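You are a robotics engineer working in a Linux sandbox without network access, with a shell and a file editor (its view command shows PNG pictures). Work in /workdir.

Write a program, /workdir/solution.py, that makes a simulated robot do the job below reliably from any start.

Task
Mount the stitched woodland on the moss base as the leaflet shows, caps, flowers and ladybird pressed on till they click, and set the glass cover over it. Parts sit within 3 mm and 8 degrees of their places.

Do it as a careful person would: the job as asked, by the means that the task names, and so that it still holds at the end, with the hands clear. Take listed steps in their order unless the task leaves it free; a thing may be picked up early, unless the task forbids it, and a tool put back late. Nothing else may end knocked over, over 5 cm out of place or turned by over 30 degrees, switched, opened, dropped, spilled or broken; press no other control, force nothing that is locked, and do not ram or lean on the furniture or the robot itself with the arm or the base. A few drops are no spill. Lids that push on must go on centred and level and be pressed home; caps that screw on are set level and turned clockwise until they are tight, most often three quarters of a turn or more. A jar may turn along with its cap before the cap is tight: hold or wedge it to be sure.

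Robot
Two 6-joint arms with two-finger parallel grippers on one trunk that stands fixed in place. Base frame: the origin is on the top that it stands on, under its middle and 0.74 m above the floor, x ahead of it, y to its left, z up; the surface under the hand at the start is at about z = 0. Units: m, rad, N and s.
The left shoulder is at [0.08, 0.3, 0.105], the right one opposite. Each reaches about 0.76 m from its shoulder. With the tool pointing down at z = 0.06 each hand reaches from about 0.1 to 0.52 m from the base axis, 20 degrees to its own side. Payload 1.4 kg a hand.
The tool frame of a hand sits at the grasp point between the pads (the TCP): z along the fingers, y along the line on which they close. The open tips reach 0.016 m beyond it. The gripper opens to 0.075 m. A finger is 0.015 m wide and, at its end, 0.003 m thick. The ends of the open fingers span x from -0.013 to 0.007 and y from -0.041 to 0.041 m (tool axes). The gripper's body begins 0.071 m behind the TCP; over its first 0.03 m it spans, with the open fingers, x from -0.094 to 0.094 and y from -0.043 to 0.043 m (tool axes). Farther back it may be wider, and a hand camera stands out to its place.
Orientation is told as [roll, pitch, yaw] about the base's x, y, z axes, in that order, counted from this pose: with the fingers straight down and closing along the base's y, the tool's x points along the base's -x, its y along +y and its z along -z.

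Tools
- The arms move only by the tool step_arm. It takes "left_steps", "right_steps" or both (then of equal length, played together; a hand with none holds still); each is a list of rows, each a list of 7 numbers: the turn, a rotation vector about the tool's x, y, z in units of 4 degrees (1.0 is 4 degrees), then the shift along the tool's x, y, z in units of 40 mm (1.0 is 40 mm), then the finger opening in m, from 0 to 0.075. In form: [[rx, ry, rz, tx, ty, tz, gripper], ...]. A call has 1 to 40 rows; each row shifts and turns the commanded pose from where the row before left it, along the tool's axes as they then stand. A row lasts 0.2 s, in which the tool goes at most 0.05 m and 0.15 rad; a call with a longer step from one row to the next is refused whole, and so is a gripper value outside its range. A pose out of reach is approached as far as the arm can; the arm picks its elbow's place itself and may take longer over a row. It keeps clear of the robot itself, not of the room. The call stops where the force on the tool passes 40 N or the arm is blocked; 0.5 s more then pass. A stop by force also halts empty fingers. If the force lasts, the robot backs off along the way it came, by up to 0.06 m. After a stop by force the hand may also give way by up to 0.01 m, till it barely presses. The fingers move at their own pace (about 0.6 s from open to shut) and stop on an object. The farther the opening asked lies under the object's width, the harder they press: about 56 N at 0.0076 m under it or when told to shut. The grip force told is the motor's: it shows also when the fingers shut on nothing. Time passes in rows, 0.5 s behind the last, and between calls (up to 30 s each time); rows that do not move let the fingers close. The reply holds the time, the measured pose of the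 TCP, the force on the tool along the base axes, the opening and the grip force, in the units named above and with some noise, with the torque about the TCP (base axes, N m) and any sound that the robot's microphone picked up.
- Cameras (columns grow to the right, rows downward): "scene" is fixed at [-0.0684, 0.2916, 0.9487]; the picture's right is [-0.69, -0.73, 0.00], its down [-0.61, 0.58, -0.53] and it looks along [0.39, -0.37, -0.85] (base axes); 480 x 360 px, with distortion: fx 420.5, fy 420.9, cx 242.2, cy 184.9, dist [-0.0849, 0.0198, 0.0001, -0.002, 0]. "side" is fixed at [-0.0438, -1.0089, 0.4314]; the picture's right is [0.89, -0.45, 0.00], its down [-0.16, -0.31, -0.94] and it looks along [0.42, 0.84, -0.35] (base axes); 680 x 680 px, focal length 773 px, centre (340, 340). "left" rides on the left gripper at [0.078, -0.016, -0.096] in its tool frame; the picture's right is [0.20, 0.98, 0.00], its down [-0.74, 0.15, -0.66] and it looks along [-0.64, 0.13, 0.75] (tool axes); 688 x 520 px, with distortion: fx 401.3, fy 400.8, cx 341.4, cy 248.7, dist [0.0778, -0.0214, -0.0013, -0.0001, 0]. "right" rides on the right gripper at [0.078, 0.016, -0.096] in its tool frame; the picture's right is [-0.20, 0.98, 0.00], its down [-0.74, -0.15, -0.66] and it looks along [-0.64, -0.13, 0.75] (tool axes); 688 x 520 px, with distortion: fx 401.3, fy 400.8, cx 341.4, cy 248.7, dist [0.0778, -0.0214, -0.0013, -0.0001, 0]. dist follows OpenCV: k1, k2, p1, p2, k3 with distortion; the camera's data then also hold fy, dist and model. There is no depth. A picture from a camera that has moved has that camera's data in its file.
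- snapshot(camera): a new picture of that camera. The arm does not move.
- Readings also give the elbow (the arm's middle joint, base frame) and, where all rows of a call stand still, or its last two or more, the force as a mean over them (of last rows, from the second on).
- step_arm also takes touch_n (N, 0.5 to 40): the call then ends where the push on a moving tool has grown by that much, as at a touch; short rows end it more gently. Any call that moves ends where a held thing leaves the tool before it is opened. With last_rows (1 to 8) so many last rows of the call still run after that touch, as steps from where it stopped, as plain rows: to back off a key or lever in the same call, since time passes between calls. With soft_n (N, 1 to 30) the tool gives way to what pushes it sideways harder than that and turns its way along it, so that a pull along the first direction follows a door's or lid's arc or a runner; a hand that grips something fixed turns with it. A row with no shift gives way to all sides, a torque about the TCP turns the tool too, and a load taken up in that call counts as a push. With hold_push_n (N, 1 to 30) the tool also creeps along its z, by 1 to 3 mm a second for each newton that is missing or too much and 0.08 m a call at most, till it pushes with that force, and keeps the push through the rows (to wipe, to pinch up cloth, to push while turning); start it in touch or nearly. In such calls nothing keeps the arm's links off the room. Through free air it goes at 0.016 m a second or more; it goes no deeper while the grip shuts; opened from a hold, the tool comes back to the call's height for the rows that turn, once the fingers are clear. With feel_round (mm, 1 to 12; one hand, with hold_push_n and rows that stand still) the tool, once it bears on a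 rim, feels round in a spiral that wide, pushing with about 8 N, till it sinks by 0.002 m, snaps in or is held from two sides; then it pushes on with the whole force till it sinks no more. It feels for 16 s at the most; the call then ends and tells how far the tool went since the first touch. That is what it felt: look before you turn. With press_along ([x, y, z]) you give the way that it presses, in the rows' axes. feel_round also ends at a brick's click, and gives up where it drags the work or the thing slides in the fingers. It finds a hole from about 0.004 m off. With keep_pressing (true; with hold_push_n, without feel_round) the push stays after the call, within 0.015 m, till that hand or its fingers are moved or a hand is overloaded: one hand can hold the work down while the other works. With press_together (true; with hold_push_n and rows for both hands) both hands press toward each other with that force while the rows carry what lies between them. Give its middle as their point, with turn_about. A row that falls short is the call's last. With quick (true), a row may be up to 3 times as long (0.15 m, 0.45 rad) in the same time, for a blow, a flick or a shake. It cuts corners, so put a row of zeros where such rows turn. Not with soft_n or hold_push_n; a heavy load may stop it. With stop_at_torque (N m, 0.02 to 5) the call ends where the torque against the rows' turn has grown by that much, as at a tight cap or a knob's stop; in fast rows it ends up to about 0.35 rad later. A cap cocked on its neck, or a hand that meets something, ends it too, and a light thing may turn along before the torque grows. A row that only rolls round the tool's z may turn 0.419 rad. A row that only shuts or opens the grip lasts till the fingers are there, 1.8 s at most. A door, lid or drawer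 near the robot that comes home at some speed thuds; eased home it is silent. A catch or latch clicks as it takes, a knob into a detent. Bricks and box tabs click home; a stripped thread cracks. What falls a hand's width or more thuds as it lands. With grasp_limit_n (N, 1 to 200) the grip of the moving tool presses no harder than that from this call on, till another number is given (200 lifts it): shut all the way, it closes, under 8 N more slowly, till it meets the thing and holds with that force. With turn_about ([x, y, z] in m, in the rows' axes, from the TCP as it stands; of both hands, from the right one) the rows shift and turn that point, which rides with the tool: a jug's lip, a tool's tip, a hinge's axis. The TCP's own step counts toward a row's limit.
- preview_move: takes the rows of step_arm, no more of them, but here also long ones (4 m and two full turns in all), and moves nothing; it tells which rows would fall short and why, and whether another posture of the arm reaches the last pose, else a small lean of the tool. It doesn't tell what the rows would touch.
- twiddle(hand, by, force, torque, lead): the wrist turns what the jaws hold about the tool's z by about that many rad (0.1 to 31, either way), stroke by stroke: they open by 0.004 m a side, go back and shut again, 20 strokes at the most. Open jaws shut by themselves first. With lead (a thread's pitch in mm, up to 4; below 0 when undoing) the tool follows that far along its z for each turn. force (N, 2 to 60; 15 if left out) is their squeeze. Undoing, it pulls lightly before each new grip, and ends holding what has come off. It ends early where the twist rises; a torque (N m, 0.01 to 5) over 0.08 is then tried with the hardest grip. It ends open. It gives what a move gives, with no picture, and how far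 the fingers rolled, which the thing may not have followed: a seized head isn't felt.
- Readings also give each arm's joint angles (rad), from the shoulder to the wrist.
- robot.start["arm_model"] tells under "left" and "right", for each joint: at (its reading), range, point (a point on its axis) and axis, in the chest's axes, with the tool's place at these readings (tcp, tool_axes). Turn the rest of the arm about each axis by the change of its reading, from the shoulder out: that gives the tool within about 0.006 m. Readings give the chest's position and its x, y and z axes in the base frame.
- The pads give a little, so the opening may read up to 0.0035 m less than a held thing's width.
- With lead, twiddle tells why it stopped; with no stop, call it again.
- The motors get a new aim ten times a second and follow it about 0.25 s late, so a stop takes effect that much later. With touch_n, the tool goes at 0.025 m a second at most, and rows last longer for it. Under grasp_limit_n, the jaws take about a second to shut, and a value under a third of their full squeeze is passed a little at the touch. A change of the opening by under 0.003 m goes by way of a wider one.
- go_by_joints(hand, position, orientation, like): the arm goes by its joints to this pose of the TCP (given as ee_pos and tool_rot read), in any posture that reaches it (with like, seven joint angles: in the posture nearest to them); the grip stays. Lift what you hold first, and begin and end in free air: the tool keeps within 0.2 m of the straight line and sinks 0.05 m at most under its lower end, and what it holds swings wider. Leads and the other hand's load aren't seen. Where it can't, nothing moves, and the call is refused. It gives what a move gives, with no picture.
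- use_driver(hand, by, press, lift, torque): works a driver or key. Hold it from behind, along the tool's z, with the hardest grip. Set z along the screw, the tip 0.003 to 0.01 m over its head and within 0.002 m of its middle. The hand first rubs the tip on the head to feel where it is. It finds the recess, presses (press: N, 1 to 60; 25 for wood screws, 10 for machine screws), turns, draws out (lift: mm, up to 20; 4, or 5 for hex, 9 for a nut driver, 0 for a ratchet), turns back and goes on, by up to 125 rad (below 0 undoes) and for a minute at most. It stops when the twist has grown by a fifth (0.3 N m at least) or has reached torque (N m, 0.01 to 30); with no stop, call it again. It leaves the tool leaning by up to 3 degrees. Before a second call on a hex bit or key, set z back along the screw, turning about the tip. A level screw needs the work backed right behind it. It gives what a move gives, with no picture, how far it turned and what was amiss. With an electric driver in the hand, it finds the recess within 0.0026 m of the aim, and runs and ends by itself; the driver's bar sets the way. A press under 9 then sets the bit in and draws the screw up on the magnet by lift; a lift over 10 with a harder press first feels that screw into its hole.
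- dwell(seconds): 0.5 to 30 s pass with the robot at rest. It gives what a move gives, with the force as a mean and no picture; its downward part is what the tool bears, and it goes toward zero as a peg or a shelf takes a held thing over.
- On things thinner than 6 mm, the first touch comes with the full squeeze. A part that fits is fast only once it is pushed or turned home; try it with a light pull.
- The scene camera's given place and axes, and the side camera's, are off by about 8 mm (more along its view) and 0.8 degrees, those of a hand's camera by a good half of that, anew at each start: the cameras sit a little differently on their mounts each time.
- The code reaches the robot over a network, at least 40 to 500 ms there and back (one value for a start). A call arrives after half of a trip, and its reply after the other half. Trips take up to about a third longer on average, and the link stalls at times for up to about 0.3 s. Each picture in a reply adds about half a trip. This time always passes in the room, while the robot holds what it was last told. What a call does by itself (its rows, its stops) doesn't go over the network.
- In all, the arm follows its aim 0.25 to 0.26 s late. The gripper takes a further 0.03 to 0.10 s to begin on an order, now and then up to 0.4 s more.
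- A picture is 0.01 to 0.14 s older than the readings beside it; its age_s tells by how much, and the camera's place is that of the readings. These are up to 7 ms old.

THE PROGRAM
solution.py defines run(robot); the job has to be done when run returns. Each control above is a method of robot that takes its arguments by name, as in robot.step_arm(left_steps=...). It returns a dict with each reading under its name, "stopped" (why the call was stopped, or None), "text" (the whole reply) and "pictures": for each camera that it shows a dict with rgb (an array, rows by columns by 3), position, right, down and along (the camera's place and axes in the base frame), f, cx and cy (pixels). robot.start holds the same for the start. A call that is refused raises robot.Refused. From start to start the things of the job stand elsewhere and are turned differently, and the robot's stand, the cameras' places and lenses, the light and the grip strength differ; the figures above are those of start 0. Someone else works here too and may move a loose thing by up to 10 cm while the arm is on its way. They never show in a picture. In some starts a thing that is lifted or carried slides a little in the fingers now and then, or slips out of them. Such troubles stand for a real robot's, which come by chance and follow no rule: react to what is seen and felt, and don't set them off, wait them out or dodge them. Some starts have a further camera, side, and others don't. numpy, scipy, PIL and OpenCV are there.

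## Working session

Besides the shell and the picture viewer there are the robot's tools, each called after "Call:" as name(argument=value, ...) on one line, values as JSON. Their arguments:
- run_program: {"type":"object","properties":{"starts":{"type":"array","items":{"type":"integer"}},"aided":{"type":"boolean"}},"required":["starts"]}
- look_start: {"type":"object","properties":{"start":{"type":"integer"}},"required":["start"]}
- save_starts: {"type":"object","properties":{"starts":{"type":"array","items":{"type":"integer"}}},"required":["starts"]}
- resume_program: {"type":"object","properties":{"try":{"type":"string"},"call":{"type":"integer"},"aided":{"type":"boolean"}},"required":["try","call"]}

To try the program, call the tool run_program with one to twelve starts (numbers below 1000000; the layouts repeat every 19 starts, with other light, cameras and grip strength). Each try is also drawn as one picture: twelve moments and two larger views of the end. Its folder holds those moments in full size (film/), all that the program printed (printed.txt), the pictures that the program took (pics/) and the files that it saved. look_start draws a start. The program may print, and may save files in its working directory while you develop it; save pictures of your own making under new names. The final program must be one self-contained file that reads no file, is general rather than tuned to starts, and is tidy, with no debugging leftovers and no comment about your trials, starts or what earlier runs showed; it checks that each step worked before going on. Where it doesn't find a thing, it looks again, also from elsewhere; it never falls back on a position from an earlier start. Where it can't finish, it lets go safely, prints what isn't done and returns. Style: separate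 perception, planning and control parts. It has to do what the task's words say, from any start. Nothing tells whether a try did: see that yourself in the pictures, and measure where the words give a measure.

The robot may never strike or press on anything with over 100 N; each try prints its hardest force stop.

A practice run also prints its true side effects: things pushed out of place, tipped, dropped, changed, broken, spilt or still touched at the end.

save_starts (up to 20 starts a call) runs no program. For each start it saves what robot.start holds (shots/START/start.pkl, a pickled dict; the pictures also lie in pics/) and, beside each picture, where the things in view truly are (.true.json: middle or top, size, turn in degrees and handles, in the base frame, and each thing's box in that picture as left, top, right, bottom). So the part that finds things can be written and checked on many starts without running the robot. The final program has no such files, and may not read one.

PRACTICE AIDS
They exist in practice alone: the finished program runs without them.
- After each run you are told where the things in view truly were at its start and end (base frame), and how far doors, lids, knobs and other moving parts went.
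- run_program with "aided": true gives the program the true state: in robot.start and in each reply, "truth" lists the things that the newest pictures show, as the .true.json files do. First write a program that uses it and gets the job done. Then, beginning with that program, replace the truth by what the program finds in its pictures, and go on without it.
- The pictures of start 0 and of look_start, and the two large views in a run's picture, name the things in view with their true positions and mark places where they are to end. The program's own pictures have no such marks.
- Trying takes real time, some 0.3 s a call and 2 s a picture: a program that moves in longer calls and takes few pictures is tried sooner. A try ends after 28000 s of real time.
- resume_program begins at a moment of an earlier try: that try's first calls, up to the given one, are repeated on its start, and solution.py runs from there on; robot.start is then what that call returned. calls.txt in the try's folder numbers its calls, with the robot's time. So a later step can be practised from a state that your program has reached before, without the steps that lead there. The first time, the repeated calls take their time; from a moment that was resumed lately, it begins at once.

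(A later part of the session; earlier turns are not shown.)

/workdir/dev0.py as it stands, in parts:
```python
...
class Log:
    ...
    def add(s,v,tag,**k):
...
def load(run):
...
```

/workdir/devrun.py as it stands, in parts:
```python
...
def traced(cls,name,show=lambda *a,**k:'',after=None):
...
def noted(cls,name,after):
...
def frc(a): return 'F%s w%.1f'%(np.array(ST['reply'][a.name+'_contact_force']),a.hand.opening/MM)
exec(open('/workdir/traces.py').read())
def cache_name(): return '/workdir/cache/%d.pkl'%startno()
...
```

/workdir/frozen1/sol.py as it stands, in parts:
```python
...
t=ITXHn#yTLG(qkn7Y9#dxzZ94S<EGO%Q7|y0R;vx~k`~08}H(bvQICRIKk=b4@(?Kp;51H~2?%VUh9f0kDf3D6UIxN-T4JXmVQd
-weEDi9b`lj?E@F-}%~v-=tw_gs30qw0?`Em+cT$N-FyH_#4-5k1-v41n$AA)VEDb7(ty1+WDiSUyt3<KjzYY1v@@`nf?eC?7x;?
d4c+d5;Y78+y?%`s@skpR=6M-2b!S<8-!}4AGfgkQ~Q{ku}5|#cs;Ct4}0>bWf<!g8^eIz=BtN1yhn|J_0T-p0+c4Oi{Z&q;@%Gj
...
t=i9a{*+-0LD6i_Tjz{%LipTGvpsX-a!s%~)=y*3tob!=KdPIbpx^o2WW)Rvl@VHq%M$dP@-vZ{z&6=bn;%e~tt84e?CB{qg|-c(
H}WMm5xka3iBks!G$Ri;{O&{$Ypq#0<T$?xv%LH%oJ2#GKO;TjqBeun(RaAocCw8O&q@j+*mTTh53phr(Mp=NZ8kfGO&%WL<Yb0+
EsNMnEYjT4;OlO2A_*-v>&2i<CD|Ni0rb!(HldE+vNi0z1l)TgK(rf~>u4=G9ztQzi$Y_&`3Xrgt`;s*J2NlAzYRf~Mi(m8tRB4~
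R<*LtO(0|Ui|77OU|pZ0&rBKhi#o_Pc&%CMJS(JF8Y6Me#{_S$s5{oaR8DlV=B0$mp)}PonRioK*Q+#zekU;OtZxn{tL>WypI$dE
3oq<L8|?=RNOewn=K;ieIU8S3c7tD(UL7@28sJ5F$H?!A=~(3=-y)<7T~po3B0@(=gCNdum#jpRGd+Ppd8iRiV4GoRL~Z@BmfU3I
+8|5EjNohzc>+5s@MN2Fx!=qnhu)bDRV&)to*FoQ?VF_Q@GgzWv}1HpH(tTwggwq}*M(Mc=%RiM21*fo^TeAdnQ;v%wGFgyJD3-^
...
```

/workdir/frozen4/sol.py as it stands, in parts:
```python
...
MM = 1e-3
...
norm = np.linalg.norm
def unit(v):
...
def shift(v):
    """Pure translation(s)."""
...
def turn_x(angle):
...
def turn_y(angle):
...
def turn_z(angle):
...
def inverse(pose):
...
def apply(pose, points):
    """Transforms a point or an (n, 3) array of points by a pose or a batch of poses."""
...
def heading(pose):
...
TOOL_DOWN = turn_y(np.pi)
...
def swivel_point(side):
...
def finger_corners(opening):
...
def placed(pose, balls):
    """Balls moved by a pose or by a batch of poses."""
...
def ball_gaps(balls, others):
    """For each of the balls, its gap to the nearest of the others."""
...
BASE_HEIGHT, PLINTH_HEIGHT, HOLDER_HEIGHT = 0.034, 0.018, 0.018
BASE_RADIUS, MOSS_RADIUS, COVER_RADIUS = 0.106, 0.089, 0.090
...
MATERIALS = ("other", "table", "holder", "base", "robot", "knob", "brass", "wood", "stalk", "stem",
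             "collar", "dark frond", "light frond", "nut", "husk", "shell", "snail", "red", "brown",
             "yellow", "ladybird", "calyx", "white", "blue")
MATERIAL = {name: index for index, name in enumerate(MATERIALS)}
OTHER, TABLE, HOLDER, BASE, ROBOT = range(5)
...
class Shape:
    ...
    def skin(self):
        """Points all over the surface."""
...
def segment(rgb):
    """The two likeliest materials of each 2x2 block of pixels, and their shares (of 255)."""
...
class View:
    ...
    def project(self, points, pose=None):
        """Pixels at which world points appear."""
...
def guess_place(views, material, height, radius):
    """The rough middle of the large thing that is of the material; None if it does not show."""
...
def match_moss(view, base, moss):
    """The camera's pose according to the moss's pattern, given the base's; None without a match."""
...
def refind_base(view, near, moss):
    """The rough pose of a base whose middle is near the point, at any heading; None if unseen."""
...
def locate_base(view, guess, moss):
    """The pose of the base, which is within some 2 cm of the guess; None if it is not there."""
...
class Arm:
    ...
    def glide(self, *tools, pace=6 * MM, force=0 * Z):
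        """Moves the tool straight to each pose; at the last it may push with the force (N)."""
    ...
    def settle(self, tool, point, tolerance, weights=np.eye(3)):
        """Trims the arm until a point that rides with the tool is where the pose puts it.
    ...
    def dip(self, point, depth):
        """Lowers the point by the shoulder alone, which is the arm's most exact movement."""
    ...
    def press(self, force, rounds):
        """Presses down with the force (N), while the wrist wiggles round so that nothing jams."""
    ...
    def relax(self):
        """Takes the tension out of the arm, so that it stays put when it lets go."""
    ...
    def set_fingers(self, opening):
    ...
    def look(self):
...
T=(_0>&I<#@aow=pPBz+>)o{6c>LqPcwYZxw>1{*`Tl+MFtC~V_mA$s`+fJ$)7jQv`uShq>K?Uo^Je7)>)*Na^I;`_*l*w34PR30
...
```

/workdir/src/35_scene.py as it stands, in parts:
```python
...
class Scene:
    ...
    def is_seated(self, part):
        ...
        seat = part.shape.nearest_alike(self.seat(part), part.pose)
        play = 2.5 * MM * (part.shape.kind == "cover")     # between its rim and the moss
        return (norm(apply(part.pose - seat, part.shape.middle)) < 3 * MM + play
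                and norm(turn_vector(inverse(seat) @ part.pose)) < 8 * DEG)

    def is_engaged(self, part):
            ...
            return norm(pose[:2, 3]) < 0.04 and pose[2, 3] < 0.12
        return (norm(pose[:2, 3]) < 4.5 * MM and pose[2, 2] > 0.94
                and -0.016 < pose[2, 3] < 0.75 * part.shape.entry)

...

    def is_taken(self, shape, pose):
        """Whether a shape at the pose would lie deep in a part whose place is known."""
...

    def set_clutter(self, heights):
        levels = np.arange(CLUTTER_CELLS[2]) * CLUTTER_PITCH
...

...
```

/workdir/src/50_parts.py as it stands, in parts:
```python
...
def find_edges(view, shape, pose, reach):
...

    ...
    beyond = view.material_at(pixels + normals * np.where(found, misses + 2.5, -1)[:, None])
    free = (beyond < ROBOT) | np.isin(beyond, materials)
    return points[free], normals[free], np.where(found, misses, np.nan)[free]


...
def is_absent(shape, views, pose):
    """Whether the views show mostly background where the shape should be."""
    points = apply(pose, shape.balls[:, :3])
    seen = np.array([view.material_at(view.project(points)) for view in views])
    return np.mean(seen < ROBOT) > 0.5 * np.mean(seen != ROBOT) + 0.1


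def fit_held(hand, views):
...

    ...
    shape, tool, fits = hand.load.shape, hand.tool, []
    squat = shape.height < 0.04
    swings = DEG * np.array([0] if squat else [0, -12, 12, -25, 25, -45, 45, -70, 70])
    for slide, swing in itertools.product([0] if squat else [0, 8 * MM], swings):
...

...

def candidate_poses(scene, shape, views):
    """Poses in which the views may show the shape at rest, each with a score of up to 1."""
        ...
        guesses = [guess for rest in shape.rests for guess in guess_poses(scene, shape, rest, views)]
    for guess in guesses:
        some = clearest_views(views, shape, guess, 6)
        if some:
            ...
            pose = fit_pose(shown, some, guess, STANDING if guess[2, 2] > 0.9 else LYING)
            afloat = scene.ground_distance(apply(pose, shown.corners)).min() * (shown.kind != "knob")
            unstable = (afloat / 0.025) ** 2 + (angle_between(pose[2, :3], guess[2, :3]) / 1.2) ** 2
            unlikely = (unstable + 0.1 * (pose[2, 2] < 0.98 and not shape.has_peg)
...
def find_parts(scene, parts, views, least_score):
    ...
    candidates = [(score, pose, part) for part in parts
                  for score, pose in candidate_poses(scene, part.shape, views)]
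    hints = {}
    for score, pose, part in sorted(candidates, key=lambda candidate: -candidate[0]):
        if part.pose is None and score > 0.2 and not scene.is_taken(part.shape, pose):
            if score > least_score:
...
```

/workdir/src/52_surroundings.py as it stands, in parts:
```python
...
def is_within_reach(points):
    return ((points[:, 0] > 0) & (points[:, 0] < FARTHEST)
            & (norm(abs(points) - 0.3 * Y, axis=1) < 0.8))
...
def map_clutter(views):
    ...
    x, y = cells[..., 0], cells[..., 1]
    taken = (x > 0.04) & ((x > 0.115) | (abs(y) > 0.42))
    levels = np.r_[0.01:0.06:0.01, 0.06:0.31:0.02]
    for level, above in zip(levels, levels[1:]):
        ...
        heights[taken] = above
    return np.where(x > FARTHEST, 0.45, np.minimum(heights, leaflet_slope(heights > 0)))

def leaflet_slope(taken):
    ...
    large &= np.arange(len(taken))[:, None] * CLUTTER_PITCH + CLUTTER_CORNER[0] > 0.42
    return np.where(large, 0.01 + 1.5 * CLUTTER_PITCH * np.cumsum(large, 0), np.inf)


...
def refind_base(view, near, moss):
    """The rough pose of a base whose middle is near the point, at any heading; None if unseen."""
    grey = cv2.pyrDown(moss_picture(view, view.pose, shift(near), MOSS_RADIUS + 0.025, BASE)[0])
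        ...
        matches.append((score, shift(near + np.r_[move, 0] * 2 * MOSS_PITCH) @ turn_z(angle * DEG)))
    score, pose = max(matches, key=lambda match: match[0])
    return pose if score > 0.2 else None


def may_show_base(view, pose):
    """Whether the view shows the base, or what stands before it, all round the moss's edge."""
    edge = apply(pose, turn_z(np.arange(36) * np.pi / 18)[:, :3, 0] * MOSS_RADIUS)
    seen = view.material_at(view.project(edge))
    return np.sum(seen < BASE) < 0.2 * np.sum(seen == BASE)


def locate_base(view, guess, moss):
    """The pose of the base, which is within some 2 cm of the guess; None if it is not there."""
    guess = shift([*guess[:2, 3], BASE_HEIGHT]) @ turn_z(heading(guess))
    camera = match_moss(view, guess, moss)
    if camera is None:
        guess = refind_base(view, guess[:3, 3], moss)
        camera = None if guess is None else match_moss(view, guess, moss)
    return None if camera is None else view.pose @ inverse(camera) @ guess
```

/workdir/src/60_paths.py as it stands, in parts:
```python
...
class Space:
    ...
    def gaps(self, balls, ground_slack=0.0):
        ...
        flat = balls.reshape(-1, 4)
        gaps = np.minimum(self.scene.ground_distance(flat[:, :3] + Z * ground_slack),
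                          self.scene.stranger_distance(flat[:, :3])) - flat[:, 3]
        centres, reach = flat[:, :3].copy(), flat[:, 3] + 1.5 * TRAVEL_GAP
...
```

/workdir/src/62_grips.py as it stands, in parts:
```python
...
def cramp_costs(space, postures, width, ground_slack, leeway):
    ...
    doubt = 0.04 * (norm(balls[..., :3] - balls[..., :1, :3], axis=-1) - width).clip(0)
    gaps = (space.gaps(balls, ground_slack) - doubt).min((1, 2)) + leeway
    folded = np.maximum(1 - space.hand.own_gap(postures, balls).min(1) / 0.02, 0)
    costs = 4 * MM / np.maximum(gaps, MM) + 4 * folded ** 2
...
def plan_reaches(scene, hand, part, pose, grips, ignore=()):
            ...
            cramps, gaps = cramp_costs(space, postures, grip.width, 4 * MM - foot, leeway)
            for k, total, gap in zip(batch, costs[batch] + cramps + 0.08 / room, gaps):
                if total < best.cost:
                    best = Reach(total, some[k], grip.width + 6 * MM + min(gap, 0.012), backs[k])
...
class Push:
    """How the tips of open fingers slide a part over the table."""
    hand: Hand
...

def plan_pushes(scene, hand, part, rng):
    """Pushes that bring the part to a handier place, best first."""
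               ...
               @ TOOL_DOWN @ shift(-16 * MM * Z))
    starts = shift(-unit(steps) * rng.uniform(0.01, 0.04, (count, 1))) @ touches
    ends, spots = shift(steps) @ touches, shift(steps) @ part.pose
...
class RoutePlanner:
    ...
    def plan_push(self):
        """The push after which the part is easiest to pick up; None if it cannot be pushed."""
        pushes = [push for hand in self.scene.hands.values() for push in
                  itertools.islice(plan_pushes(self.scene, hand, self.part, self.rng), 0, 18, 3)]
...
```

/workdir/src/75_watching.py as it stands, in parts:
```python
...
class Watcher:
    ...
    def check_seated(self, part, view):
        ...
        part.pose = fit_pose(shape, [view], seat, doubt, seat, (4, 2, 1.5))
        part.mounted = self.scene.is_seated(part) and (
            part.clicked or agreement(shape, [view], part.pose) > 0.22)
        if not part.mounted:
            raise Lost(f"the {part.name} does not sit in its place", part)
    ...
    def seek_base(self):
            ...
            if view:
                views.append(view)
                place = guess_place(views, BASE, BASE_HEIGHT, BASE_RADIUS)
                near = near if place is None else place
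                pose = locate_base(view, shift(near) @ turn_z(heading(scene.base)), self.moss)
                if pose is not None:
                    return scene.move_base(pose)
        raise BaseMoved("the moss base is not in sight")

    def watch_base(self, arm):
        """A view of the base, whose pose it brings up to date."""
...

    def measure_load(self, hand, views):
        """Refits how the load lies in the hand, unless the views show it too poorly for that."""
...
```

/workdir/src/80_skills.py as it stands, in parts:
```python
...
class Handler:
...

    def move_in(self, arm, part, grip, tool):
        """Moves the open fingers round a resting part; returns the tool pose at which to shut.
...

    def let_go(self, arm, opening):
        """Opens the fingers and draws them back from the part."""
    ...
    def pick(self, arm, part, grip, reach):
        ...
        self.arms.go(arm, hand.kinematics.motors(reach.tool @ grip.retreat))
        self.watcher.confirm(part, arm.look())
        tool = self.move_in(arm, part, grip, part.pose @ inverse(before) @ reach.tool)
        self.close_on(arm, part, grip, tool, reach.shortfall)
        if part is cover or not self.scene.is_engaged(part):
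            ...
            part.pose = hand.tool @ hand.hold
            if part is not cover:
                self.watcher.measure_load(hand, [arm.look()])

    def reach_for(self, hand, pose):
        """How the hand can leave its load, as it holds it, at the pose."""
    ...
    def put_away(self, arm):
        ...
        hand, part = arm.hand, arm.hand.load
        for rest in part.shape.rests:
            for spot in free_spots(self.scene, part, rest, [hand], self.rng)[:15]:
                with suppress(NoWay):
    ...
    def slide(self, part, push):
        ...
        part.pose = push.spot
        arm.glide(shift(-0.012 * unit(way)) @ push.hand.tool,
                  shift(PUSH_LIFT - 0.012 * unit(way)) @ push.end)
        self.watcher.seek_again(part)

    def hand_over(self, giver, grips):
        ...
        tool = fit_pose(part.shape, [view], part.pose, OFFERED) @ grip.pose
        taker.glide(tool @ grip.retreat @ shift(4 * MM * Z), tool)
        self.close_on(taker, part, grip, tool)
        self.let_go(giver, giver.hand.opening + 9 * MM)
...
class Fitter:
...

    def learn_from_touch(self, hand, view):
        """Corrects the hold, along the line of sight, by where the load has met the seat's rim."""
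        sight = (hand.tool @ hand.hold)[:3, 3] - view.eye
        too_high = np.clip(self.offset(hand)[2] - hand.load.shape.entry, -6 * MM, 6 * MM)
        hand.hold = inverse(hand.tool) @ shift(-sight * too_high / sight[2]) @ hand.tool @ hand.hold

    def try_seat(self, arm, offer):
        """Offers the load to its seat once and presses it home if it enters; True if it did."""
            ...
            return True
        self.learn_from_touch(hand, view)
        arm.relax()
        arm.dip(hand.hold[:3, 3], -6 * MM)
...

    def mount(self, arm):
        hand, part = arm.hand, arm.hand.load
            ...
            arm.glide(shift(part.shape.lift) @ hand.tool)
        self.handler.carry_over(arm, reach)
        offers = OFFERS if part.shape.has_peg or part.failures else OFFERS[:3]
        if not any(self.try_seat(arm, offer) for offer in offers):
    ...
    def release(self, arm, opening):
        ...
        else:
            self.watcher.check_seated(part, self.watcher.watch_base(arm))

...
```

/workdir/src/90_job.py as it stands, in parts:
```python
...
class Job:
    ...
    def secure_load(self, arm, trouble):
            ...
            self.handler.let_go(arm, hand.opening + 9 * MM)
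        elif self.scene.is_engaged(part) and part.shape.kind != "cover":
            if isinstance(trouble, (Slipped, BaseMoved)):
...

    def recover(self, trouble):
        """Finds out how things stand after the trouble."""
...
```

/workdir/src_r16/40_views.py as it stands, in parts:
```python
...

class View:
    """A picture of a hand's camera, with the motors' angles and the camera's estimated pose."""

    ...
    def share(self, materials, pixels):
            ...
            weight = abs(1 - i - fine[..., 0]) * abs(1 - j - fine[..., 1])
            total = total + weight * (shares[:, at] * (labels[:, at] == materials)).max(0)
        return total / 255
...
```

```bash
cd /workdir && cat nn/chain4.log | tr '\n' ' '; cat > t_lb.py <<'EOF'
from dev0 import *
from ov import PAL
R=np.memmap(sys.argv[1],np.uint8,'r').reshape(-1,520,688,4);print(len(R));T=[];P=np.zeros((256,3),np.uint8);P[:len(PAL)]=PAL
for k in np.linspace(int(sys.argv[2]),min(int(sys.argv[3]),len(R)-1),14).astype(int):
    a=np.array(R[k][20:300,260:430]);T.append(np.vstack([a[...,2::-1],P[a[...,3]][...,::-1]]))
cv2.imwrite('v/a.png',cv2.resize(np.vstack([np.hstack(T[:7]),np.hstack(T[7:])]),None,fx=.85,fy=.85,interpolation=cv2.INTER_AREA))
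EOF
python3 t_lb.py nn/real6.u8 12 70
```

```text
178 of 178  kept 67 166 of 166  kept 55 175 of 175  kept 61 250 of 253  kept 90 206 of 206 183
```

View /workdir/v/a.png

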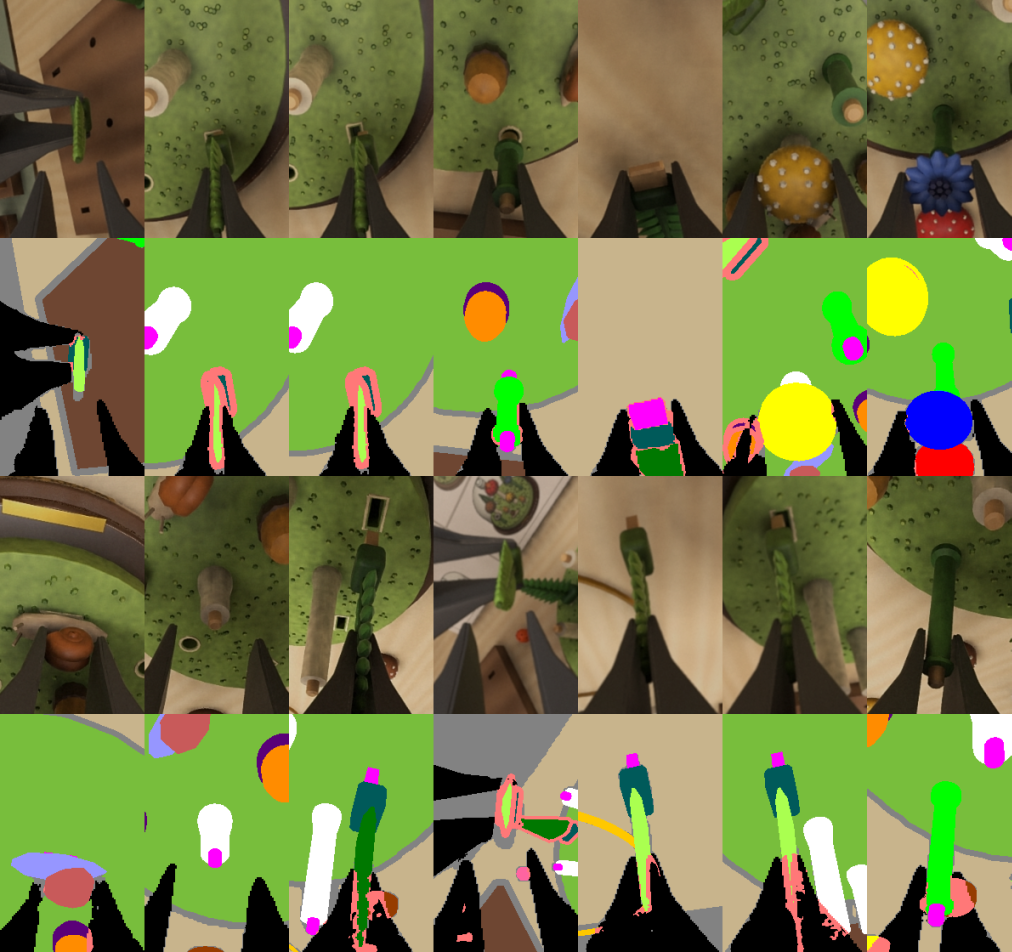

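```bash
cd /workdir && cat > t_sb.py <<'EOF'
from rl import *
from tt import true_base
d=rdir(18,0);L=views(d);C=pickle.load(open(d+'/cache.pkl','rb'));moss=C['moss'];vs=[]
for k in range(193,210):
    l=L[k]
    if 'seek_base' not in l['tag']: vs=[];continue
    v=rgb(l['v']);v.balance=C['hands'][v.hand]['balance'];vs.append(v);B=true_base(l['truth']);p=guess_place(vs[-6:],BASE,BASE_HEIGHT,BASE_RADIUS);b=l['state']['base']
    print(k,'dist %.2f'%norm(v.eye-B[:3,3]),'believed',mm((b-B)[:3,3]),'guess',p is not None and mm(p-B[:3,3]),'match@true',match_moss(v,B,moss) is not None,'locate@believed',locate_base(v,b,moss) is not None,'refind@true',refind_base(v,B[:3,3],moss) is not None)
T=[]
for s,k in((6,12),(6,14),(18,49),(9,41)):
    d=rdir(18,s);l=views(d)[k];v=rgb(l['v']);a=v.rgb[...,::-1].copy();c=np.array([[1,1],[1,-1],[-1,-1],[-1,1],[1,1]])*HOLDER_SIZE/2
    for z,col in((.018,(0,255,255)),(0,(255,255,0))):
      for p in v.project(apply(l['state']['holder'],np.c_[np.linspace(c[:-1],c[1:],60).reshape(-1,2),np.full(240,z)])): cv2.circle(a,tuple(np.clip(p,-9,999).astype(int)),2,col,-1)
    T.append(cv2.resize(a,(330,250),interpolation=cv2.INTER_AREA))
cv2.imwrite('v/a.png',np.hstack(T))
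EOF
timeout 400 python3 t_sb.py
```

```text
193 dist 0.32 believed [ 0.4 -1.2  0.1] guess [-17.  -1.   0.] match@true True locate@believed True refind@true False
194 dist 0.33 believed [ 0.4 -1.2  0.1] guess [-9.  7.  0.] match@true True locate@believed True refind@true False
195 dist 0.32 believed [ 0.4 -1.2  0.1] guess [-9.  7.  0.] match@true True locate@believed True refind@true False
196 dist 0.32 believed [ 0.4 -1.2  0.1] guess [-1.  7.  0.] match@true True locate@believed True refind@true False
198 dist 0.33 believed [ 0.7  3.6 -1.2] guess [-17.  -1.   0.] match@true True locate@believed True refind@true False
199 dist 0.35 believed [ 0.7  3.6 -1.2] guess [-9.  7.  0.] match@true True locate@believed True refind@true False
200 dist 0.32 believed [ 0.7  3.6 -1.2] guess [-9.  7.  0.] match@true True locate@believed True refind@true False
201 dist 0.32 believed [ 0.7  3.6 -1.2] guess [-9.  7.  0.] match@true True locate@believed True refind@true False
202 dist 0.31 believed [ 0.7  3.6 -1.2] guess [-17.   7.   0.] match@true False locate@believed True refind@true False
203 dist 0.33 believed [ 0.7  3.6 -1.2] guess [-17.   7.   0.] match@true True locate@believed True refind@true False
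204 dist 0.32 believed [ 0.7  3.6 -1.2] guess [-17.   7.   0.] match@true True locate@believed True refind@true False
205 dist 0.32 believed [ 0.7  3.6 -1.2] guess [-17.   7.   0.] match@true True locate@believed True refind@true False
206 dist 0.32 believed [ 0.7  3.6 -1.2] guess [-9.  7.  0.] match@true True locate@believed True refind@true False
207 dist 0.32 believed [ 0.7  3.6 -1.2] guess [-9.  7.  0.] match@true True locate@believed True refind@true False
208 dist 0.33 believed [ 0.7  3.6 -1.2] guess [-9.  7.  0.] match@true True locate@believed True refind@true False
209 dist 0.31 believed [ 0.7  3.6 -1.2] guess [-9.  7.  0.] match@true True locate@believed True refind@true False
```

View /workdir/v/a.png

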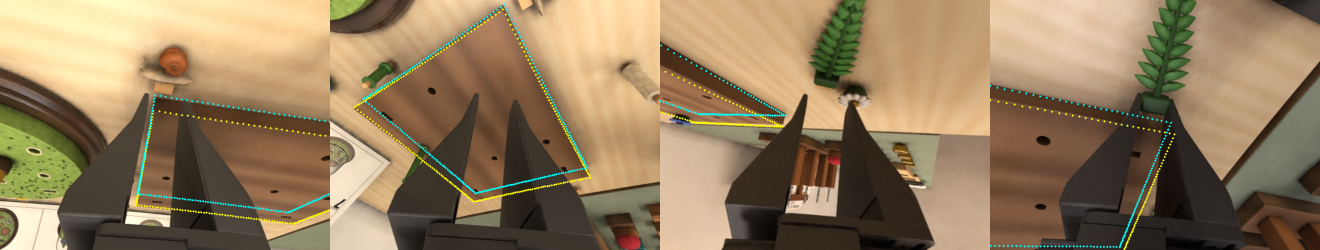

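```bash
cd /workdir && cat traces.py | cut -c1-330; cat > t_cf.py <<'EOF'
from dev0 import *
R=np.memmap(sys.argv[1],np.uint8,'r').reshape(-1,520,688,4);C=np.zeros((24,24))
for k in np.linspace(0,len(R)-1,int(sys.argv[2])).astype(int):
    a=np.array(R[k]);n=segment(a[...,:3].astype('f4'))[0][0];l=a[::2,::2,3];m=(l<24)&(cv2.erode(l,None)==cv2.dilate(l,None));np.add.at(C,(l[m],n[m]),1)
for i in range(5,24):
    r=C[i]/max(C[i].sum(),1);print('%s %.2f:'%(MATERIALS[i],r[i]),' '.join('%s %.2f'%(MATERIALS[j],r[j]) for j in np.argsort(-r) if j!=i and r[j]>.012),end=' | ')
EOF
timeout 500 python3 t_cf.py nn/real6.u8 120
```

```text
from tt import true_of,true_base
def truth_of(S,p):
    T=ST['truth'];B=true_base(T)
    if not T or p.pose is None: return ''
    t=true_of(T,p,p.middle)
    if not t: return ''
    if B is None or (S.bearer(p) and not S.bearer(p).mounted) or norm(p.middle-S.base[:3,3])>.25: return 'T tilt %d'%t['tilt']
    return 'T %s tilt %d'%((mm(apply(inverse(S.seat(p))@S.base@inverse(B),np.array(t['centre']))-p.shape.middle)).round(1),t['tilt'])
def hg(h): return ps(shift(-PADS)@h.hold@h.grip.pose@shift(PADS))
def off(a): return 'off %s'%mm(ST['job'].fitter.offset(a.hand)) if a.hand.load and re.search('mount|cover',ST['tag']) else ''
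for m in('survey','calibrate','seek_base'): traced(Watcher,m)
traced(Watcher,'seek',lambda s,parts,*a,**k:[p.name for p in parts][:3],lambda r,s,parts,*a,**k:[(p.name,None if p.pose is None else ps(p.pose)) for p in parts][:3])
_mb=Scene.move_base
def mb(s,p): tr('base',ps(inverse(s.base)@p));_mb(s,p)
Scene.move_base=mb
noted(Watcher,'measure_load',lambda r,s,h,v:'%.2f/%.2f hold %s %s %s'%(ST['fh'],h.certainty,hg(h),off(s.arms.of[h]),truth_of(s.scene,h.load)))
_fh=sol.fit_held
def fh(*a):
    r=_fh(*a);ST['fh']=r[1];return r
sol.fit_held=fh
_ms=sol.may_show_base
def ms(*a):
    r=_ms(*a);tr('NOMATCH',r);return r
sol.may_show_base=ms
traced(Handler,'pick',lambda s,a,p,*r:(a.name,p.name,ps(p.pose)))
_cf=Watcher.confirm
def cf(s,p,v):
    b=p.pose;m=p.middle
    try: _cf(s,p,v)
    finally: tr('confirm',p.name,'%.2f'%ST['agr'],ps(shift(-m)@p.pose@inverse(b)@shift(m)))
Watcher.confirm=cf
_ag=sol.agreement
def ag(*a): ST['agr']=r=_ag(*a);return r
sol.agreement=ag;ST['agr']=0
noted(Handler,'move_in',lambda r,s,a,p,g,t:'dz %.1f'%((r[2,3]-t[2,3])/MM))
noted(Watcher,'measure_cover',lambda r,s,h,v:'%.2f hold %s %s %s'%(ST['agr'],hg(h),off(s.arms.of[h]),truth_of(s.scene,h.load)))
noted(Arm,'press',lambda r,a,f,n:'%d %s %s %s'%(f,frc(a),off(a),'CLICKED' if a.clicked else ''))
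noted(Fitter,'learn_from_touch',lambda r,s,h,v:hg(h))
noted(Watcher,'watch_base',lambda r,s,a:'%s %s'%(off(a),truth_of(s.scene,a.hand.load) if a.hand.load else ''))
traced(Fitter,'mount',lambda s,a:(a.name,a.hand.load.name));traced(Fitter,'set_cover');traced(Fitter,'try_seat',lambda s,a,o:mm(o),lambda r,*a:r)
traced(Handler,'close_on',lambda s,a,p,g,*x:(a.name,p.name,gs(g)),lambda r,s,a,*x:frc(a))
for m in('lower','let_go','set_down','hand_over','put_away'): traced(Handler,m,lambda s,a,*x:a.name)
_cs=Scene.is_seated
def cs(s,p):
    r=_cs(s,p)
    if p.pose is None or not s.has_seat(p): return r
    tr('seated',r,p.name,'%.2f'%ST['agr'],ps(shift(-p.shape.middle)@inverse(s.seat(p))@p.pose@inverse(p.shape.nearest_alike(s.seat(p),p.pose))@s.seat(p)@shift(p.shape.middle)),truth_of(s,p));return r
Scene.is_seated=cs
traced(Watcher,'check_seated')
noted(Arm,'glide',lambda r,a,*t,**k:'miss %s %s %s %s'%(mm(apply(a.hand.tool,PADS)-apply(t[-1],PADS)),frc(a),'push' if 'force' in k else '',off(a)))
noted(Arm,'dip',lambda r,a,p,d:'%.1f %s %s'%(d/MM,frc(a),off(a)));noted(Arm,'relax',lambda r,a:off(a))
noted(Arm,'settle',lambda r,a,t,p,*x:'miss %s'%(mm(apply(a.hand.tool,p)-apply(t,p))))
noted(Arms,'travel',lambda r,s,a,g,*x:'%s %s miss %s'%(a.name,np.round(g,2),mm(a.hand.tool[:3,3]-a.hand.kinematics.tool(g)[:3,3])))
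noted(RoutePlanner,'plan',lambda r,s:s.part.name+' '+rs(r))
noted(RoutePlanner,'plan_aside',lambda r,s,*a:s.part.name+' '+rs(r))
traced(Handler,'slide',lambda s,p,u:(p.name,u.hand.name,mm(u.spot-p.pose)[:2,3]));traced(Job,'clear_way');traced(Job,'recover',lambda s,t:str(t))
knob 0.66: other 0.29 table 0.02 stalk 0.02 | brass 0.96: yellow 0.02 | wood 0.94: husk 0.01 | stalk 1.00:  | stem 0.90: collar 0.07 | collar 0.84: stem 0.05 light frond 0.03 base 0.03 dark frond 0.03 | dark frond 0.92: stem 0.04 collar 0.02 | light frond 0.92: base 0.03 collar 0.02 table 0.01 | nut 1.00:  | husk 0.99:  | shell 0.99:  | snail 0.85: table 0.08 stalk 0.04 shell 0.01 | red 1.00:  | brown 0.99:  | yellow 0.99:  | ladybird 1.00:  | calyx 0.90: dark frond 0.06 table 0.02 holder 0.01 | white 0.98: other 0.01 | blue 0.99:  | 
```

```bash
cd /workdir && cat > tmp/e.py <<'EOF'
import sys;sys.path.insert(0,'/workdir')
from sub import sub
sub('35_scene.py',
("""        return (norm(pose[:2, 3]) < 4.5 * MM and pose[2, 2] > 0.94
""","""        return (norm(pose[:2, 3]) < 9 * MM and pose[2, 2] > 0.94
"""),
("""        play = 2.5 * MM * (part.shape.kind == "cover")     # between its rim and the moss
        return (norm(apply(part.pose - seat, part.shape.middle)) < 3 * MM + play
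""","""        play = 2.5 * MM * (part.shape.kind == "cover")     # between its rim and the moss
        x, y, z = apply(part.pose - seat, part.shape.middle)
        return (norm([x, y, max(z, -z / 4)]) < 3 * MM + play
"""))
sub('40_views.py',
("""class View:
""",'''def look_alikes():
    """A table that tells, for each material, which labels pass for it."""
    table = np.eye(len(MATERIALS), dtype=bool)
    for material, label in (("collar", "stem"), ("collar", "dark frond"), ("dark frond", "stem"),
                            ("light frond", "stem"), ("stem", "collar"), ("snail", "stalk")):
        table[MATERIAL[material], MATERIAL[label]] = True
    return table


LOOK_ALIKES = look_alikes()


class View:
'''),
("(shares[:, at] * (labels[:, at] == materials)).max(0)","(shares[:, at] * LOOK_ALIKES[materials, labels[:, at]]).sum(0)"))
sub('50_parts.py',
("np.isin(beyond, materials)","LOOK_ALIKES[materials].any(0)[beyond]"),
('''    """Whether the views show mostly background where the shape should be."""
''','''    """Whether the views show mostly background where the shape should be.

    A fern is easily taken for the moss behind it.
    """
'''),
("    return np.mean(seen < ROBOT) > 0.5 * np.mean(seen != ROBOT) + 0.1",
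"""    background = seen < (BASE if shape.kind == "fern" else ROBOT)
    return np.mean(background) > 0.5 * np.mean(seen != ROBOT) + 0.1"""),
("squat = shape.height < 0.04\n","squat = shape.height < 0.044\n"),
('''def candidate_poses(scene, shape, views):''','''    for guess in guesses:
        some''','''def candidate_poses(scene, part, views):
    """Poses in which the views may show the part at rest, each with a score of up to 1."""
    shape, guesses = part.shape, [scene.seat(part)] if scene.has_seat(part) else []
    if shape.kind == "cover":
        guesses.append(guess_cover(views))
    else:
        guesses += [guess for rest in shape.rests
                    for guess in guess_poses(scene, shape, rest, views)]
'''),
("""            afloat = scene.ground_distance(apply(pose, shown.corners)).min() * (shown.kind != "knob")
""","""            borne = scene.is_engaged(replace(part, pose=pose))
            afloat = 0 if borne else scene.ground_distance(apply(pose, shown.corners)).min()
"""),
("candidate_poses(scene, part.shape, views)]","candidate_poses(scene, part, views)]"))
sub('52_surroundings.py',
("points[:, 0] > 0) &","points[:, 0] > -0.1) &"),
("    taken = (x > 0.04) & ((x > 0.115) | (abs(y) > 0.42))\n","    taken = (x > 0.04) & ((x > 0.135) | (abs(y) > 0.435))\n"),
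("    return np.where(x > FARTHEST, 0.45, np.minimum(heights, leaflet_slope(heights > 0)))",
"""    by_feet = np.hypot(x - 0.06, abs(y) - 0.3) - 0.05        # nothing tall stands right by an arm
    return np.where(x > FARTHEST, 0.45, np.min([heights, leaflet_slope(heights > 0), by_feet], 0))"""),
("""    return np.where(large, 0.01 + 1.5 * CLUTTER_PITCH * np.cumsum(large, 0), np.inf)
""","""    limits = np.where(large, 0.01 + 1.5 * CLUTTER_PITCH * np.cumsum(large, 0), 1.0)
    return np.minimum(limits, cv2.erode(limits, np.ones((5, 9))) + 0.04)
"""),
("""    score, pose = max(matches, key=lambda match: match[0])
    return pose if score > 0.2 else None
""","""    return max(matches, key=lambda match: match[0])[1]
"""),
('"""The rough pose of a base whose middle is near the point, at any heading; None if unseen."""','"""The likeliest rough pose, at any heading, of a base whose middle is near the point."""'),
('def may_show_base','def locate_base','''def may_show_base(view, pose):
    """Whether the view shows hardly any bare table where the moss would be."""
    ring = apply(pose, turn_z(np.arange(36) * np.pi / 18)[:, :3, 0] * (MOSS_RADIUS - 0.01))
    seen = view.material_at(view.project(ring))
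    return np.sum(seen < BASE) < 2 + 0.2 * np.sum(seen == BASE)


'''),
("        camera = None if guess is None else match_moss(view, guess, moss)\n","        camera = match_moss(view, guess, moss)\n"))
sub('60_paths.py',
("""        gaps = np.minimum(self.scene.ground_distance(flat[:, :3] + Z * ground_slack),
""","""        raised = flat[:, :3] + Z * np.reshape(ground_slack, (-1, 1))
        gaps = np.minimum(self.scene.ground_distance(raised),
"""))
sub('62_grips.py',
("""    gaps = (space.gaps(balls, ground_slack) - doubt).min((1, 2)) + leeway
""","""    heights = balls[..., 2] - balls[..., 3]
    lowest = heights < heights.min(-1, keepdims=True) + 0.01
    gaps = (space.gaps(balls, ground_slack * lowest) - doubt).min((1, 2)) + leeway
"""),
("""            for k, total, gap in zip(batch, costs[batch] + cramps + 0.08 / room, gaps):
""","""            haul = 3 * hand.bears_weight * norm((postures[:, 0] - hand.q) * JOINT_LEVERS, axis=1)
            for k, total, gap in zip(batch, costs[batch] + cramps + haul + 0.08 / room, gaps):
"""))
sub('75_watching.py',
("""        part.mounted = self.scene.is_seated(part) and (
            part.clicked or agreement(shape, [view], part.pose) > 0.22)
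""","""        shows = agreement(shape, [view], part.pose) > 0.22 or not is_absent(shape, [view], seat)
        part.mounted = self.scene.is_seated(part) and (part.clicked or shows)
"""),
("""                views.append(view)
                place = guess_place(views, BASE, BASE_HEIGHT, BASE_RADIUS)
                near = near if place is None else place
                pose = locate_base(view, shift(near) @ turn_z(heading(scene.base)), self.moss)
                if pose is not None:
                    return scene.move_base(pose)
""","""                views.append(view)
                place = guess_place(views, BASE, BASE_HEIGHT, BASE_RADIUS)
                near = near if place is None else place
                if self.track_base(view, scene.base) or self.track_base(view, shift(near)):
                    return
"""),
('''    def watch_base(self, arm):''','''    def measure_load''','''    def track_base(self, view, guess):
        """Brings the base's pose up to date; False if the view does not show it near the guess."""
        pose = locate_base(view, guess, self.moss)
        if pose is not None:
            self.scene.move_base(pose)
        return pose is not None

    def glance_at_base(self, arm):
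        view = arm.look()
        self.track_base(view, self.scene.base)
        return view

    def watch_base(self, arm):
        """A view of the base, which has to be about where it was."""
        view = self.glance_at_base(arm)
        if not may_show_base(view, self.scene.base):
            raise BaseMoved("the moss base is not where it was")
        return view

'''))
sub('80_skills.py',
('''    def move_in(self, arm, part, grip, tool):''','''    def let_go''','''    def give_up_grip(self, arm, part, grip, tool, reason):
        with suppress(Trouble):
            arm.glide(tool @ grip.retreat)
        raise Lost(f"the {arm.name} hand {reason} the {part.name}", part)

    def move_in(self, arm, part, grip, tool, depth=0.0):
        """Moves the open fingers round the part, and then that far down to feel for the ground."""
        way = [tool @ grip.retreat @ shift(4 * MM * Z), tool]
        arm.glide(*way, *[shift(-Z * depth) @ tool] * bool(depth))
        miss = apply(arm.hand.tool - tool, PADS)
        if norm(np.r_[miss[:2], max(miss[2], -miss[2] - depth)]) > 0.012:
            self.give_up_grip(arm, part, grip, tool, "came against something by")

    def reach_round(self, arm, part, grip, tool):
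        """Moves the open fingers round a resting part; returns the tool pose at which to shut.

        Beside a low part the tips feel for the ground, which tells the part's height best.
        """
        tips = finger_corners(arm.fingers)
        ground = apply(part.pose, part.shape.corners)[:, 2].min()
        over = apply(tool, tips)[:, 2].min() - ground
        if over > 8 * MM or self.scene.is_engaged(part):
            self.move_in(arm, part, grip, tool)
            return tool
        self.move_in(arm, part, grip, tool, over + 7 * MM)
        higher = apply(arm.hand.tool, tips)[:, 2].min() + 0.5 * MM - ground
        if higher > 7 * MM:
            self.give_up_grip(arm, part, grip, tool, "came down on something by")
        part.pose, tool = shift(Z * higher) @ [part.pose, tool]
        return self.line_up(arm, part, grip, tool)

    def line_up(self, arm, part, grip, tool):
        """The tool pose at which to shut, corrected by a look at the part between the fingers."""
        arm.settle(tool, PADS, 2 * MM)
        view = arm.look()
        seen = fit_pose(part.shape, [view], part.pose, NEARLY_KNOWN, reaches=(12, 8, 4, 2, 2))
        if agreement(part.shape, [view], seen) > 0.45:
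            pads = apply(inverse(part.pose) @ tool, PADS)
            tool, part.pose = shift(apply(seen - part.pose, pads) * [1, 1, 0]) @ tool, seen
        elif is_absent(part.shape, [view], part.pose):
            self.give_up_grip(arm, part, grip, tool, "has lost sight of")
        return tool

    def close_on(self, arm, part, grip, tool, shortfall=0.0):
        """Shuts the fingers at the tool pose and checks what they hold."""
        hand = arm.hand
        arm.settle(tool, PADS, 1.4 * MM)
        x, _, z = apply(inverse(hand.tool) @ tool, PADS) - PADS
        with suppress(Trouble):                      # the jolt may count as a stop by force
            arm.set_fingers(0)
        if not -4.2 * MM < hand.opening - grip.width < 5 * MM:
            arm.set_fingers(max(grip.width, hand.opening) + 0.012)
            self.give_up_grip(arm, part, grip, tool, "did not get hold of")
        hand.load, hand.grip, hand.certainty, arm.clicked = part, grip, 0.0, False
        hand.hold = shift([x, 0, z + shortfall]) @ inverse(grip.pose)

'''),
("""        self.watcher.confirm(part, arm.look())
        tool = self.move_in(arm, part, grip, part.pose @ inverse(before) @ reach.tool)
""","""        if part is not cover:
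            self.watcher.confirm(part, arm.look())
        tool = self.reach_round(arm, part, grip, part.pose @ inverse(before) @ reach.tool)
"""),
("""        for rest in part.shape.rests:
            for spot""","""        for rest in np.roll(part.shape.rests, -part.shape.has_peg, 0):
            for spot"""),
("""        taker.glide(tool @ grip.retreat @ shift(4 * MM * Z), tool)
""","""        giver.hand.certainty = 0.0                   # the taker may brush against the part
        self.move_in(taker, part, grip, tool)
"""),
('''    def try_seat(self, arm, offer):''','''        self.handler.carry_over(arm, reach)
        offers''','''    def is_stuck(self, arm):
        """Tries with a light pull whether the load is caught in its seat; lifts it a bit if not."""
        arm.relax()
        height = self.offset(arm.hand)[2]
        arm.dip(arm.hand.hold[:3, 3], -6 * MM)
        return self.offset(arm.hand)[2] < height + 2 * MM

    def press_home(self, arm):
        """Presses on a load that is caught in its seat; True if it may have gone home."""
        arm.press(FIRM_PUSH, 3)
        return arm.hand.load.shape.has_peg or arm.clicked

    def try_seat(self, arm, offer):
        """Offers the load to its seat once and presses it home if it enters; True if it did."""
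        hand, shape = arm.hand, arm.hand.load.shape
        self.offer_up(arm, offer, 4 * MM, 9 * MM)
        arm.press(LIGHT_PUSH, 2)
        if shape.snaps_on and not arm.clicked:
            arm.press(FIRM_PUSH, 1)
        if shape.snaps_on and arm.clicked:
            return True
        view = self.watcher.glance_at_base(arm)
        if shape.has_peg and self.offset(hand)[2] < shape.entry / 2:
            arm.press(FIRM_PUSH, 1)
            return True
        hold = self.hold_by_touch(hand, view)
        if self.is_stuck(arm):
            return self.press_home(arm)
        hand.hold = hold
        return False

    def mount(self, arm):
        hand, part = arm.hand, arm.hand.load
        reach = self.handler.reach_for(hand, self.scene.seat(part))
        if self.scene.is_engaged(part):
            if self.is_stuck(arm) and self.press_home(arm):
                return self.release(arm, reach.opening)
            arm.glide(shift(part.shape.lift) @ hand.tool)
'''),
('''    def learn_from_touch(self, hand, view):
        """Corrects the hold, along the line of sight, by where the load has met the seat's rim."""
''','''    def hold_by_touch(self, hand, view):
        """The hold, corrected along the line of sight, if the load rests on its seat's rim."""
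'''),
("        hand.hold = inverse(hand.tool) @ shift(-sight","        return inverse(hand.tool) @ shift(-sight"),
("        self.learn_from_touch(hand, view)\n","        hand.hold = self.hold_by_touch(hand, view)\n"),
("self.watcher.check_seated(part, self.watcher.watch_base(arm))","self.watcher.check_seated(part, self.watcher.glance_at_base(arm))"))
sub('90_job.py',
('''        elif self.scene.is_engaged(part) and part.shape.kind != "cover":''','''    def recover''','''            return
        if self.scene.has_seat(part) and norm(self.fitter.offset(hand)) < norm(part.shape.lift):
            self.fitter.withdraw_load(arm)
        if isinstance(trouble, Slipped) and hand.load:
            self.handler.put_away(arm)

'''))
sub('80_skills.py',
('''    def mount(self, arm):''','''        offers = OFFERS''','''    def withdraw_load(self, arm):
        """Lifts the load clear of its seat; if it is caught there, presses it home instead."""
        hand, part = arm.hand, arm.hand.load
        if not hand.bears_weight and self.offset(hand)[2] < part.shape.entry \\
                and self.is_stuck(arm) and self.press_home(arm):
            self.release(arm, hand.opening + 9 * MM)
        else:
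            arm.glide(shift(part.shape.lift - Z * self.offset(hand)[2]) @ hand.tool)
            part.pose = hand.tool @ hand.hold

    def mount(self, arm):
        hand, part = arm.hand, arm.hand.load
        if self.scene.is_engaged(part):
            return self.withdraw_load(arm)
        reach = self.handler.reach_for(hand, self.scene.seat(part))
        self.handler.carry_over(arm, reach)
'''))
sub('/workdir/traces.py',
("noted(Handler,'move_in',lambda r,s,a,p,g,t:'dz %.1f'%((r[2,3]-t[2,3])/MM))","noted(Handler,'reach_round',lambda r,s,a,p,g,t:'d %s %.2f'%(mm((r-t)[:3,3]),ST['agr']))"),
("noted(Fitter,'learn_from_touch',lambda r,s,h,v:hg(h))","noted(Fitter,'is_stuck',lambda r,s,a:str(r))"),
("noted(Watcher,'watch_base'","noted(Watcher,'glance_at_base'"),
("_ms=sol.may","traced(Handler,'pick'","""_tb=Watcher.track_base
def tb(*a):
    r=_tb(*a)
    if not r: tr('NOMATCH')
    return r
Watcher.track_base=tb
"""))
EOF
python3 tmp/e.py && python3 build.py && cat t_hold.py | cut -c1-400; cat t_push.py | cut -c1-400; tr '\n' ' ' < nn/chain4.log
```

```text
"""t_hold.py run: replays the in-hand fits of directly picked parts with variants"""
from rl import *
from tt import *
import collections,sol
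R=collections.defaultdict(list);r=int(sys.argv[1])
V=eval(os.environ.get('V','[(.1,.15),(.1,.001),(.3,.001),(1.5,.001)]'))
for d in sorted(glob.glob('runs/%03d_start*'%r)):
    L=views(d)
    for k,l in enumerate(L[:-3]):
        hn=l['v'].hand;ld=l['state']['hands'][hn]['load']
        if l['tag']!='/pick' or not ld or not L[k+1]['tag'].startswith('/mount/try') or not L[k+2]['tag'].startswith('/mount/try'): continue
        if not re.search(os.environ.get('P','acorn|snail|cap|flower|lady'),ld): continue
        S=scene_of(L[k+3]['state']);S2=scene_of(L[k+2]['state']);p=S2.part(ld);h=S2.hands[hn];B=true_base(L[k+2]['truth']);t=true_of(L[k+2]['truth'],p,apply(h.tool@h.hold,p.shape.middle))
        if t is None or B is None: continue
        tm=apply(S.base@inverse(B),np.array(t['centre']));row=[t['tilt']];vs=[rgb(L[k+i]['v']) for i in range(3)]
        ax=np.array([np.cross(Z,h.tool[:3,1]),h.tool[:3,1],Z])
        for dz,rot in V:
            hold=l['state']['hands'][hn]['hold']
            for v in vs:
                tool=h.kinematics.tool(v.q);v.doubt=.1
                pose=fit_pose(p.shape,[v],tool@hold,np.array([2.5,1,dz,rot,2.5*rot,rot]),tool@shift(PADS),(6,3,1.5,1.5));hold=inverse(tool)@pose
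            row+=list(ax@(apply(pose,p.shape.middle)-tm)/MM)
        R[p.shape.kind].append(row)
for k,a in R.items():
    a=np.array(a);print(k,len(a),'tilt',np.sort(a[:,0]).astype(int).tolist())
    for i,v in enumerate(V): e=a[:,1+3*i:4+3*i];print('   ',v,'mean',e.mean(0).round(1),'sd',e.std(0).round(1),'max',abs(e).max(0).round(1))
from t_route import *
for a in sys.argv[1:]:
    n,nm=a.split(':');S=getscene(int(n));p=S.part(nm.replace('_',' '));rng=np.random.default_rng(0)
    for o in S.parts[:S.parts.index(p)]: o.pose=S.seat(o)
    for it in range(3):
        t=time.process_time();u=RoutePlanner(S,p,rng).plan_push()
        if u is None: print(a,'none');break
        print(a,u.hand.name,'open %.0f'%(u.opening/MM),'from',p.middle.round(3),'by',((u.spot-p.pose)[:2,3]/MM).round(),'tilt %.0f'%(angle_between(u.start[:3,2],-Z)/DEG),'cpu %.1f'%(time.process_time()-t),end=' ')
        p.pose=u.spot;r=RoutePlanner(S,p,rng).plan();print('-> %.1f'%r.cost,r.grip and gs(r.grip))
        if r.hand: break
178 of 178  kept 67 166 of 166  kept 55 175 of 175  kept 61 250 of 253  kept 90 206 of 206  kept 39 142 of 142  kept 50 178 of 178  kept 70 106 of 106  kept 40 153 of 153 
```

```bash
cd /workdir && cat > tmp/e.py <<'EOF'
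import sys;sys.path.insert(0,'/workdir')
from sub import sub
sub('35_scene.py',
('    def is_taken(self, shape, pose):','    def set_clutter','''    def is_taken(self, part, pose):
        """Whether the part at the pose would lie deep in another whose place is known."""
        balls = placed(pose, part.shape.balls)
        return any(ball_gaps(balls, placed(other.pose, other.shape.balls)).min()
                   < (-0.03 if "cover" in (part.name, other.name) else -8 * MM)
                   for other in self.resting()
                   if other is not self.bearer(part) and not (other.mounted and part.seat is None))

'''))
sub('50_parts.py',("scene.is_taken(part.shape, pose)","scene.is_taken(part, pose)"))
sub('80_skills.py',
("        hand.load, hand.grip, hand.certainty, arm.clicked = part, grip, 0.0, False\n","        hand.load, hand.grip, hand.certainty, arm.clicked = part, grip, 0.0, part.clicked\n"),
("""        hand, shape = arm.hand, arm.hand.load.shape
        self.offer_up(arm, offer, 4 * MM, 9 * MM)
""","""        hand, shape, arm.clicked = arm.hand, arm.hand.load.shape, False
        self.offer_up(arm, offer, 4 * MM, 9 * MM)
"""))
sub('62_grips.py',
('''    """How the tips of open fingers slide''','''    """How the tips of the fingers slide'''),
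('def plan_pushes','    starts = shift(-unit','''def pushing_attitudes(outward, is_open, count, rng):
    """Random attitudes of a tool that pushes along x, given the heading away from its arm.

    Open fingers steer a part between them; shut ones may lean any way, and so reach farther.
    """
    if is_open:
        return (turn_z(np.pi * rng.integers(2, size=count)) @ turn_y(rng.uniform(-0.8, 0.8, count))
                @ turn_x(rng.uniform(-0.1, 0.1, count)) @ TOOL_DOWN)
    return (turn_z(rng.normal(outward, 0.5)) @ turn_y(rng.uniform(-1.25, 0.5, count))
            @ turn_z(rng.uniform(-2, 2, count)) @ TOOL_DOWN)


def plan_pushes(scene, hand, part, is_open, rng):
    """Pushes that bring the part to a handier place, best first."""
    count = 3000
    frames = shift(part.middle * [1, 1, 0]) @ turn_z(rng.uniform(-np.pi, np.pi, count))
    steps = frames[:, :3, 0] * rng.uniform(0.02, 0.1, (count, 1))
    ahead, aside, _ = np.moveaxis(apply(inverse(frames) @ part.pose, part.shape.skin[::7]), -1, 0)
    openings = np.clip(np.ptp(aside, axis=1) / 2 * is_open, 8 * MM, 0.03)
    rears = np.min(ahead * (abs(aside) < openings[:, None] / 2), 1, keepdims=True)
    openings *= is_open
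    x, y, _ = -apply(inverse(frames), swivel_point(hand.side)).T
    touches = (frames @ shift(X * rears + 3 * MM * Z)
               @ pushing_attitudes(np.arctan2(y, x), is_open, count, rng) @ shift(-16 * MM * Z))
'''),
('        pushes = [push for hand in',None,'''        for is_open in (True, False):
            pushes = [push for hand in self.scene.hands.values() for push in itertools.islice(
                plan_pushes(self.scene, hand, self.part, is_open, self.rng), 0, 18, 3)]
            if pushes:
                return min(pushes,
                           key=lambda push: self.costs(push.hand, push.spot, self.grips).min())
        return None


'''))
sub('80_skills.py',
("""        arm.glide(shift(-0.012 * unit(way)) @ push.hand.tool,
                  shift(PUSH_LIFT - 0.012 * unit(way)) @ push.end)
""","""        with suppress(Trouble):
            arm.glide(shift(-0.012 * unit(way)) @ push.hand.tool,
                      shift(PUSH_LIFT - 0.012 * unit(way)) @ push.end)
"""))
EOF
python3 tmp/e.py && python3 build.py && sed -i 's/rng=np.random.default_rng(0)$/rng=np.random.default_rng(0);p.pose=shift(eval(os.environ.get("D","0*Z")))@p.pose/' t_push.py && D="[.008,.004,0]" timeout 500 python3 t_push.py 11:tall_fern; timeout 200 python3 t_cv.py | head -3; timeout 200 python3 t_sb.py | tail -3
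```

```text
11:tall_fern left open 0 from [0.619 0.738 0.001] by [-28.  -3.] tilt 58 cpu 1.4 -> 16.5 14/2/-140
[-1.26 -0.49  1.92  1.45  1.01  1.91] [0.22 0.08 1.43 1.34 1.02 2.  ] [ 0.34 -0.05  0.03]
[0.042 0.042 0.042 0.043 0.043 0.043 0.044 0.021 0.018]
[[ 0.22 -0.07  1.43  1.34  1.02  2.  ]
207 dist 0.32 believed [ 0.7  3.6 -1.2] guess [-9.  7.  0.] match@true True locate@believed True refind@true True
208 dist 0.33 believed [ 0.7  3.6 -1.2] guess [-9.  7.  0.] match@true True locate@believed True refind@true True
209 dist 0.31 believed [ 0.7  3.6 -1.2] guess [-9.  7.  0.] match@true True locate@believed True refind@true True
```

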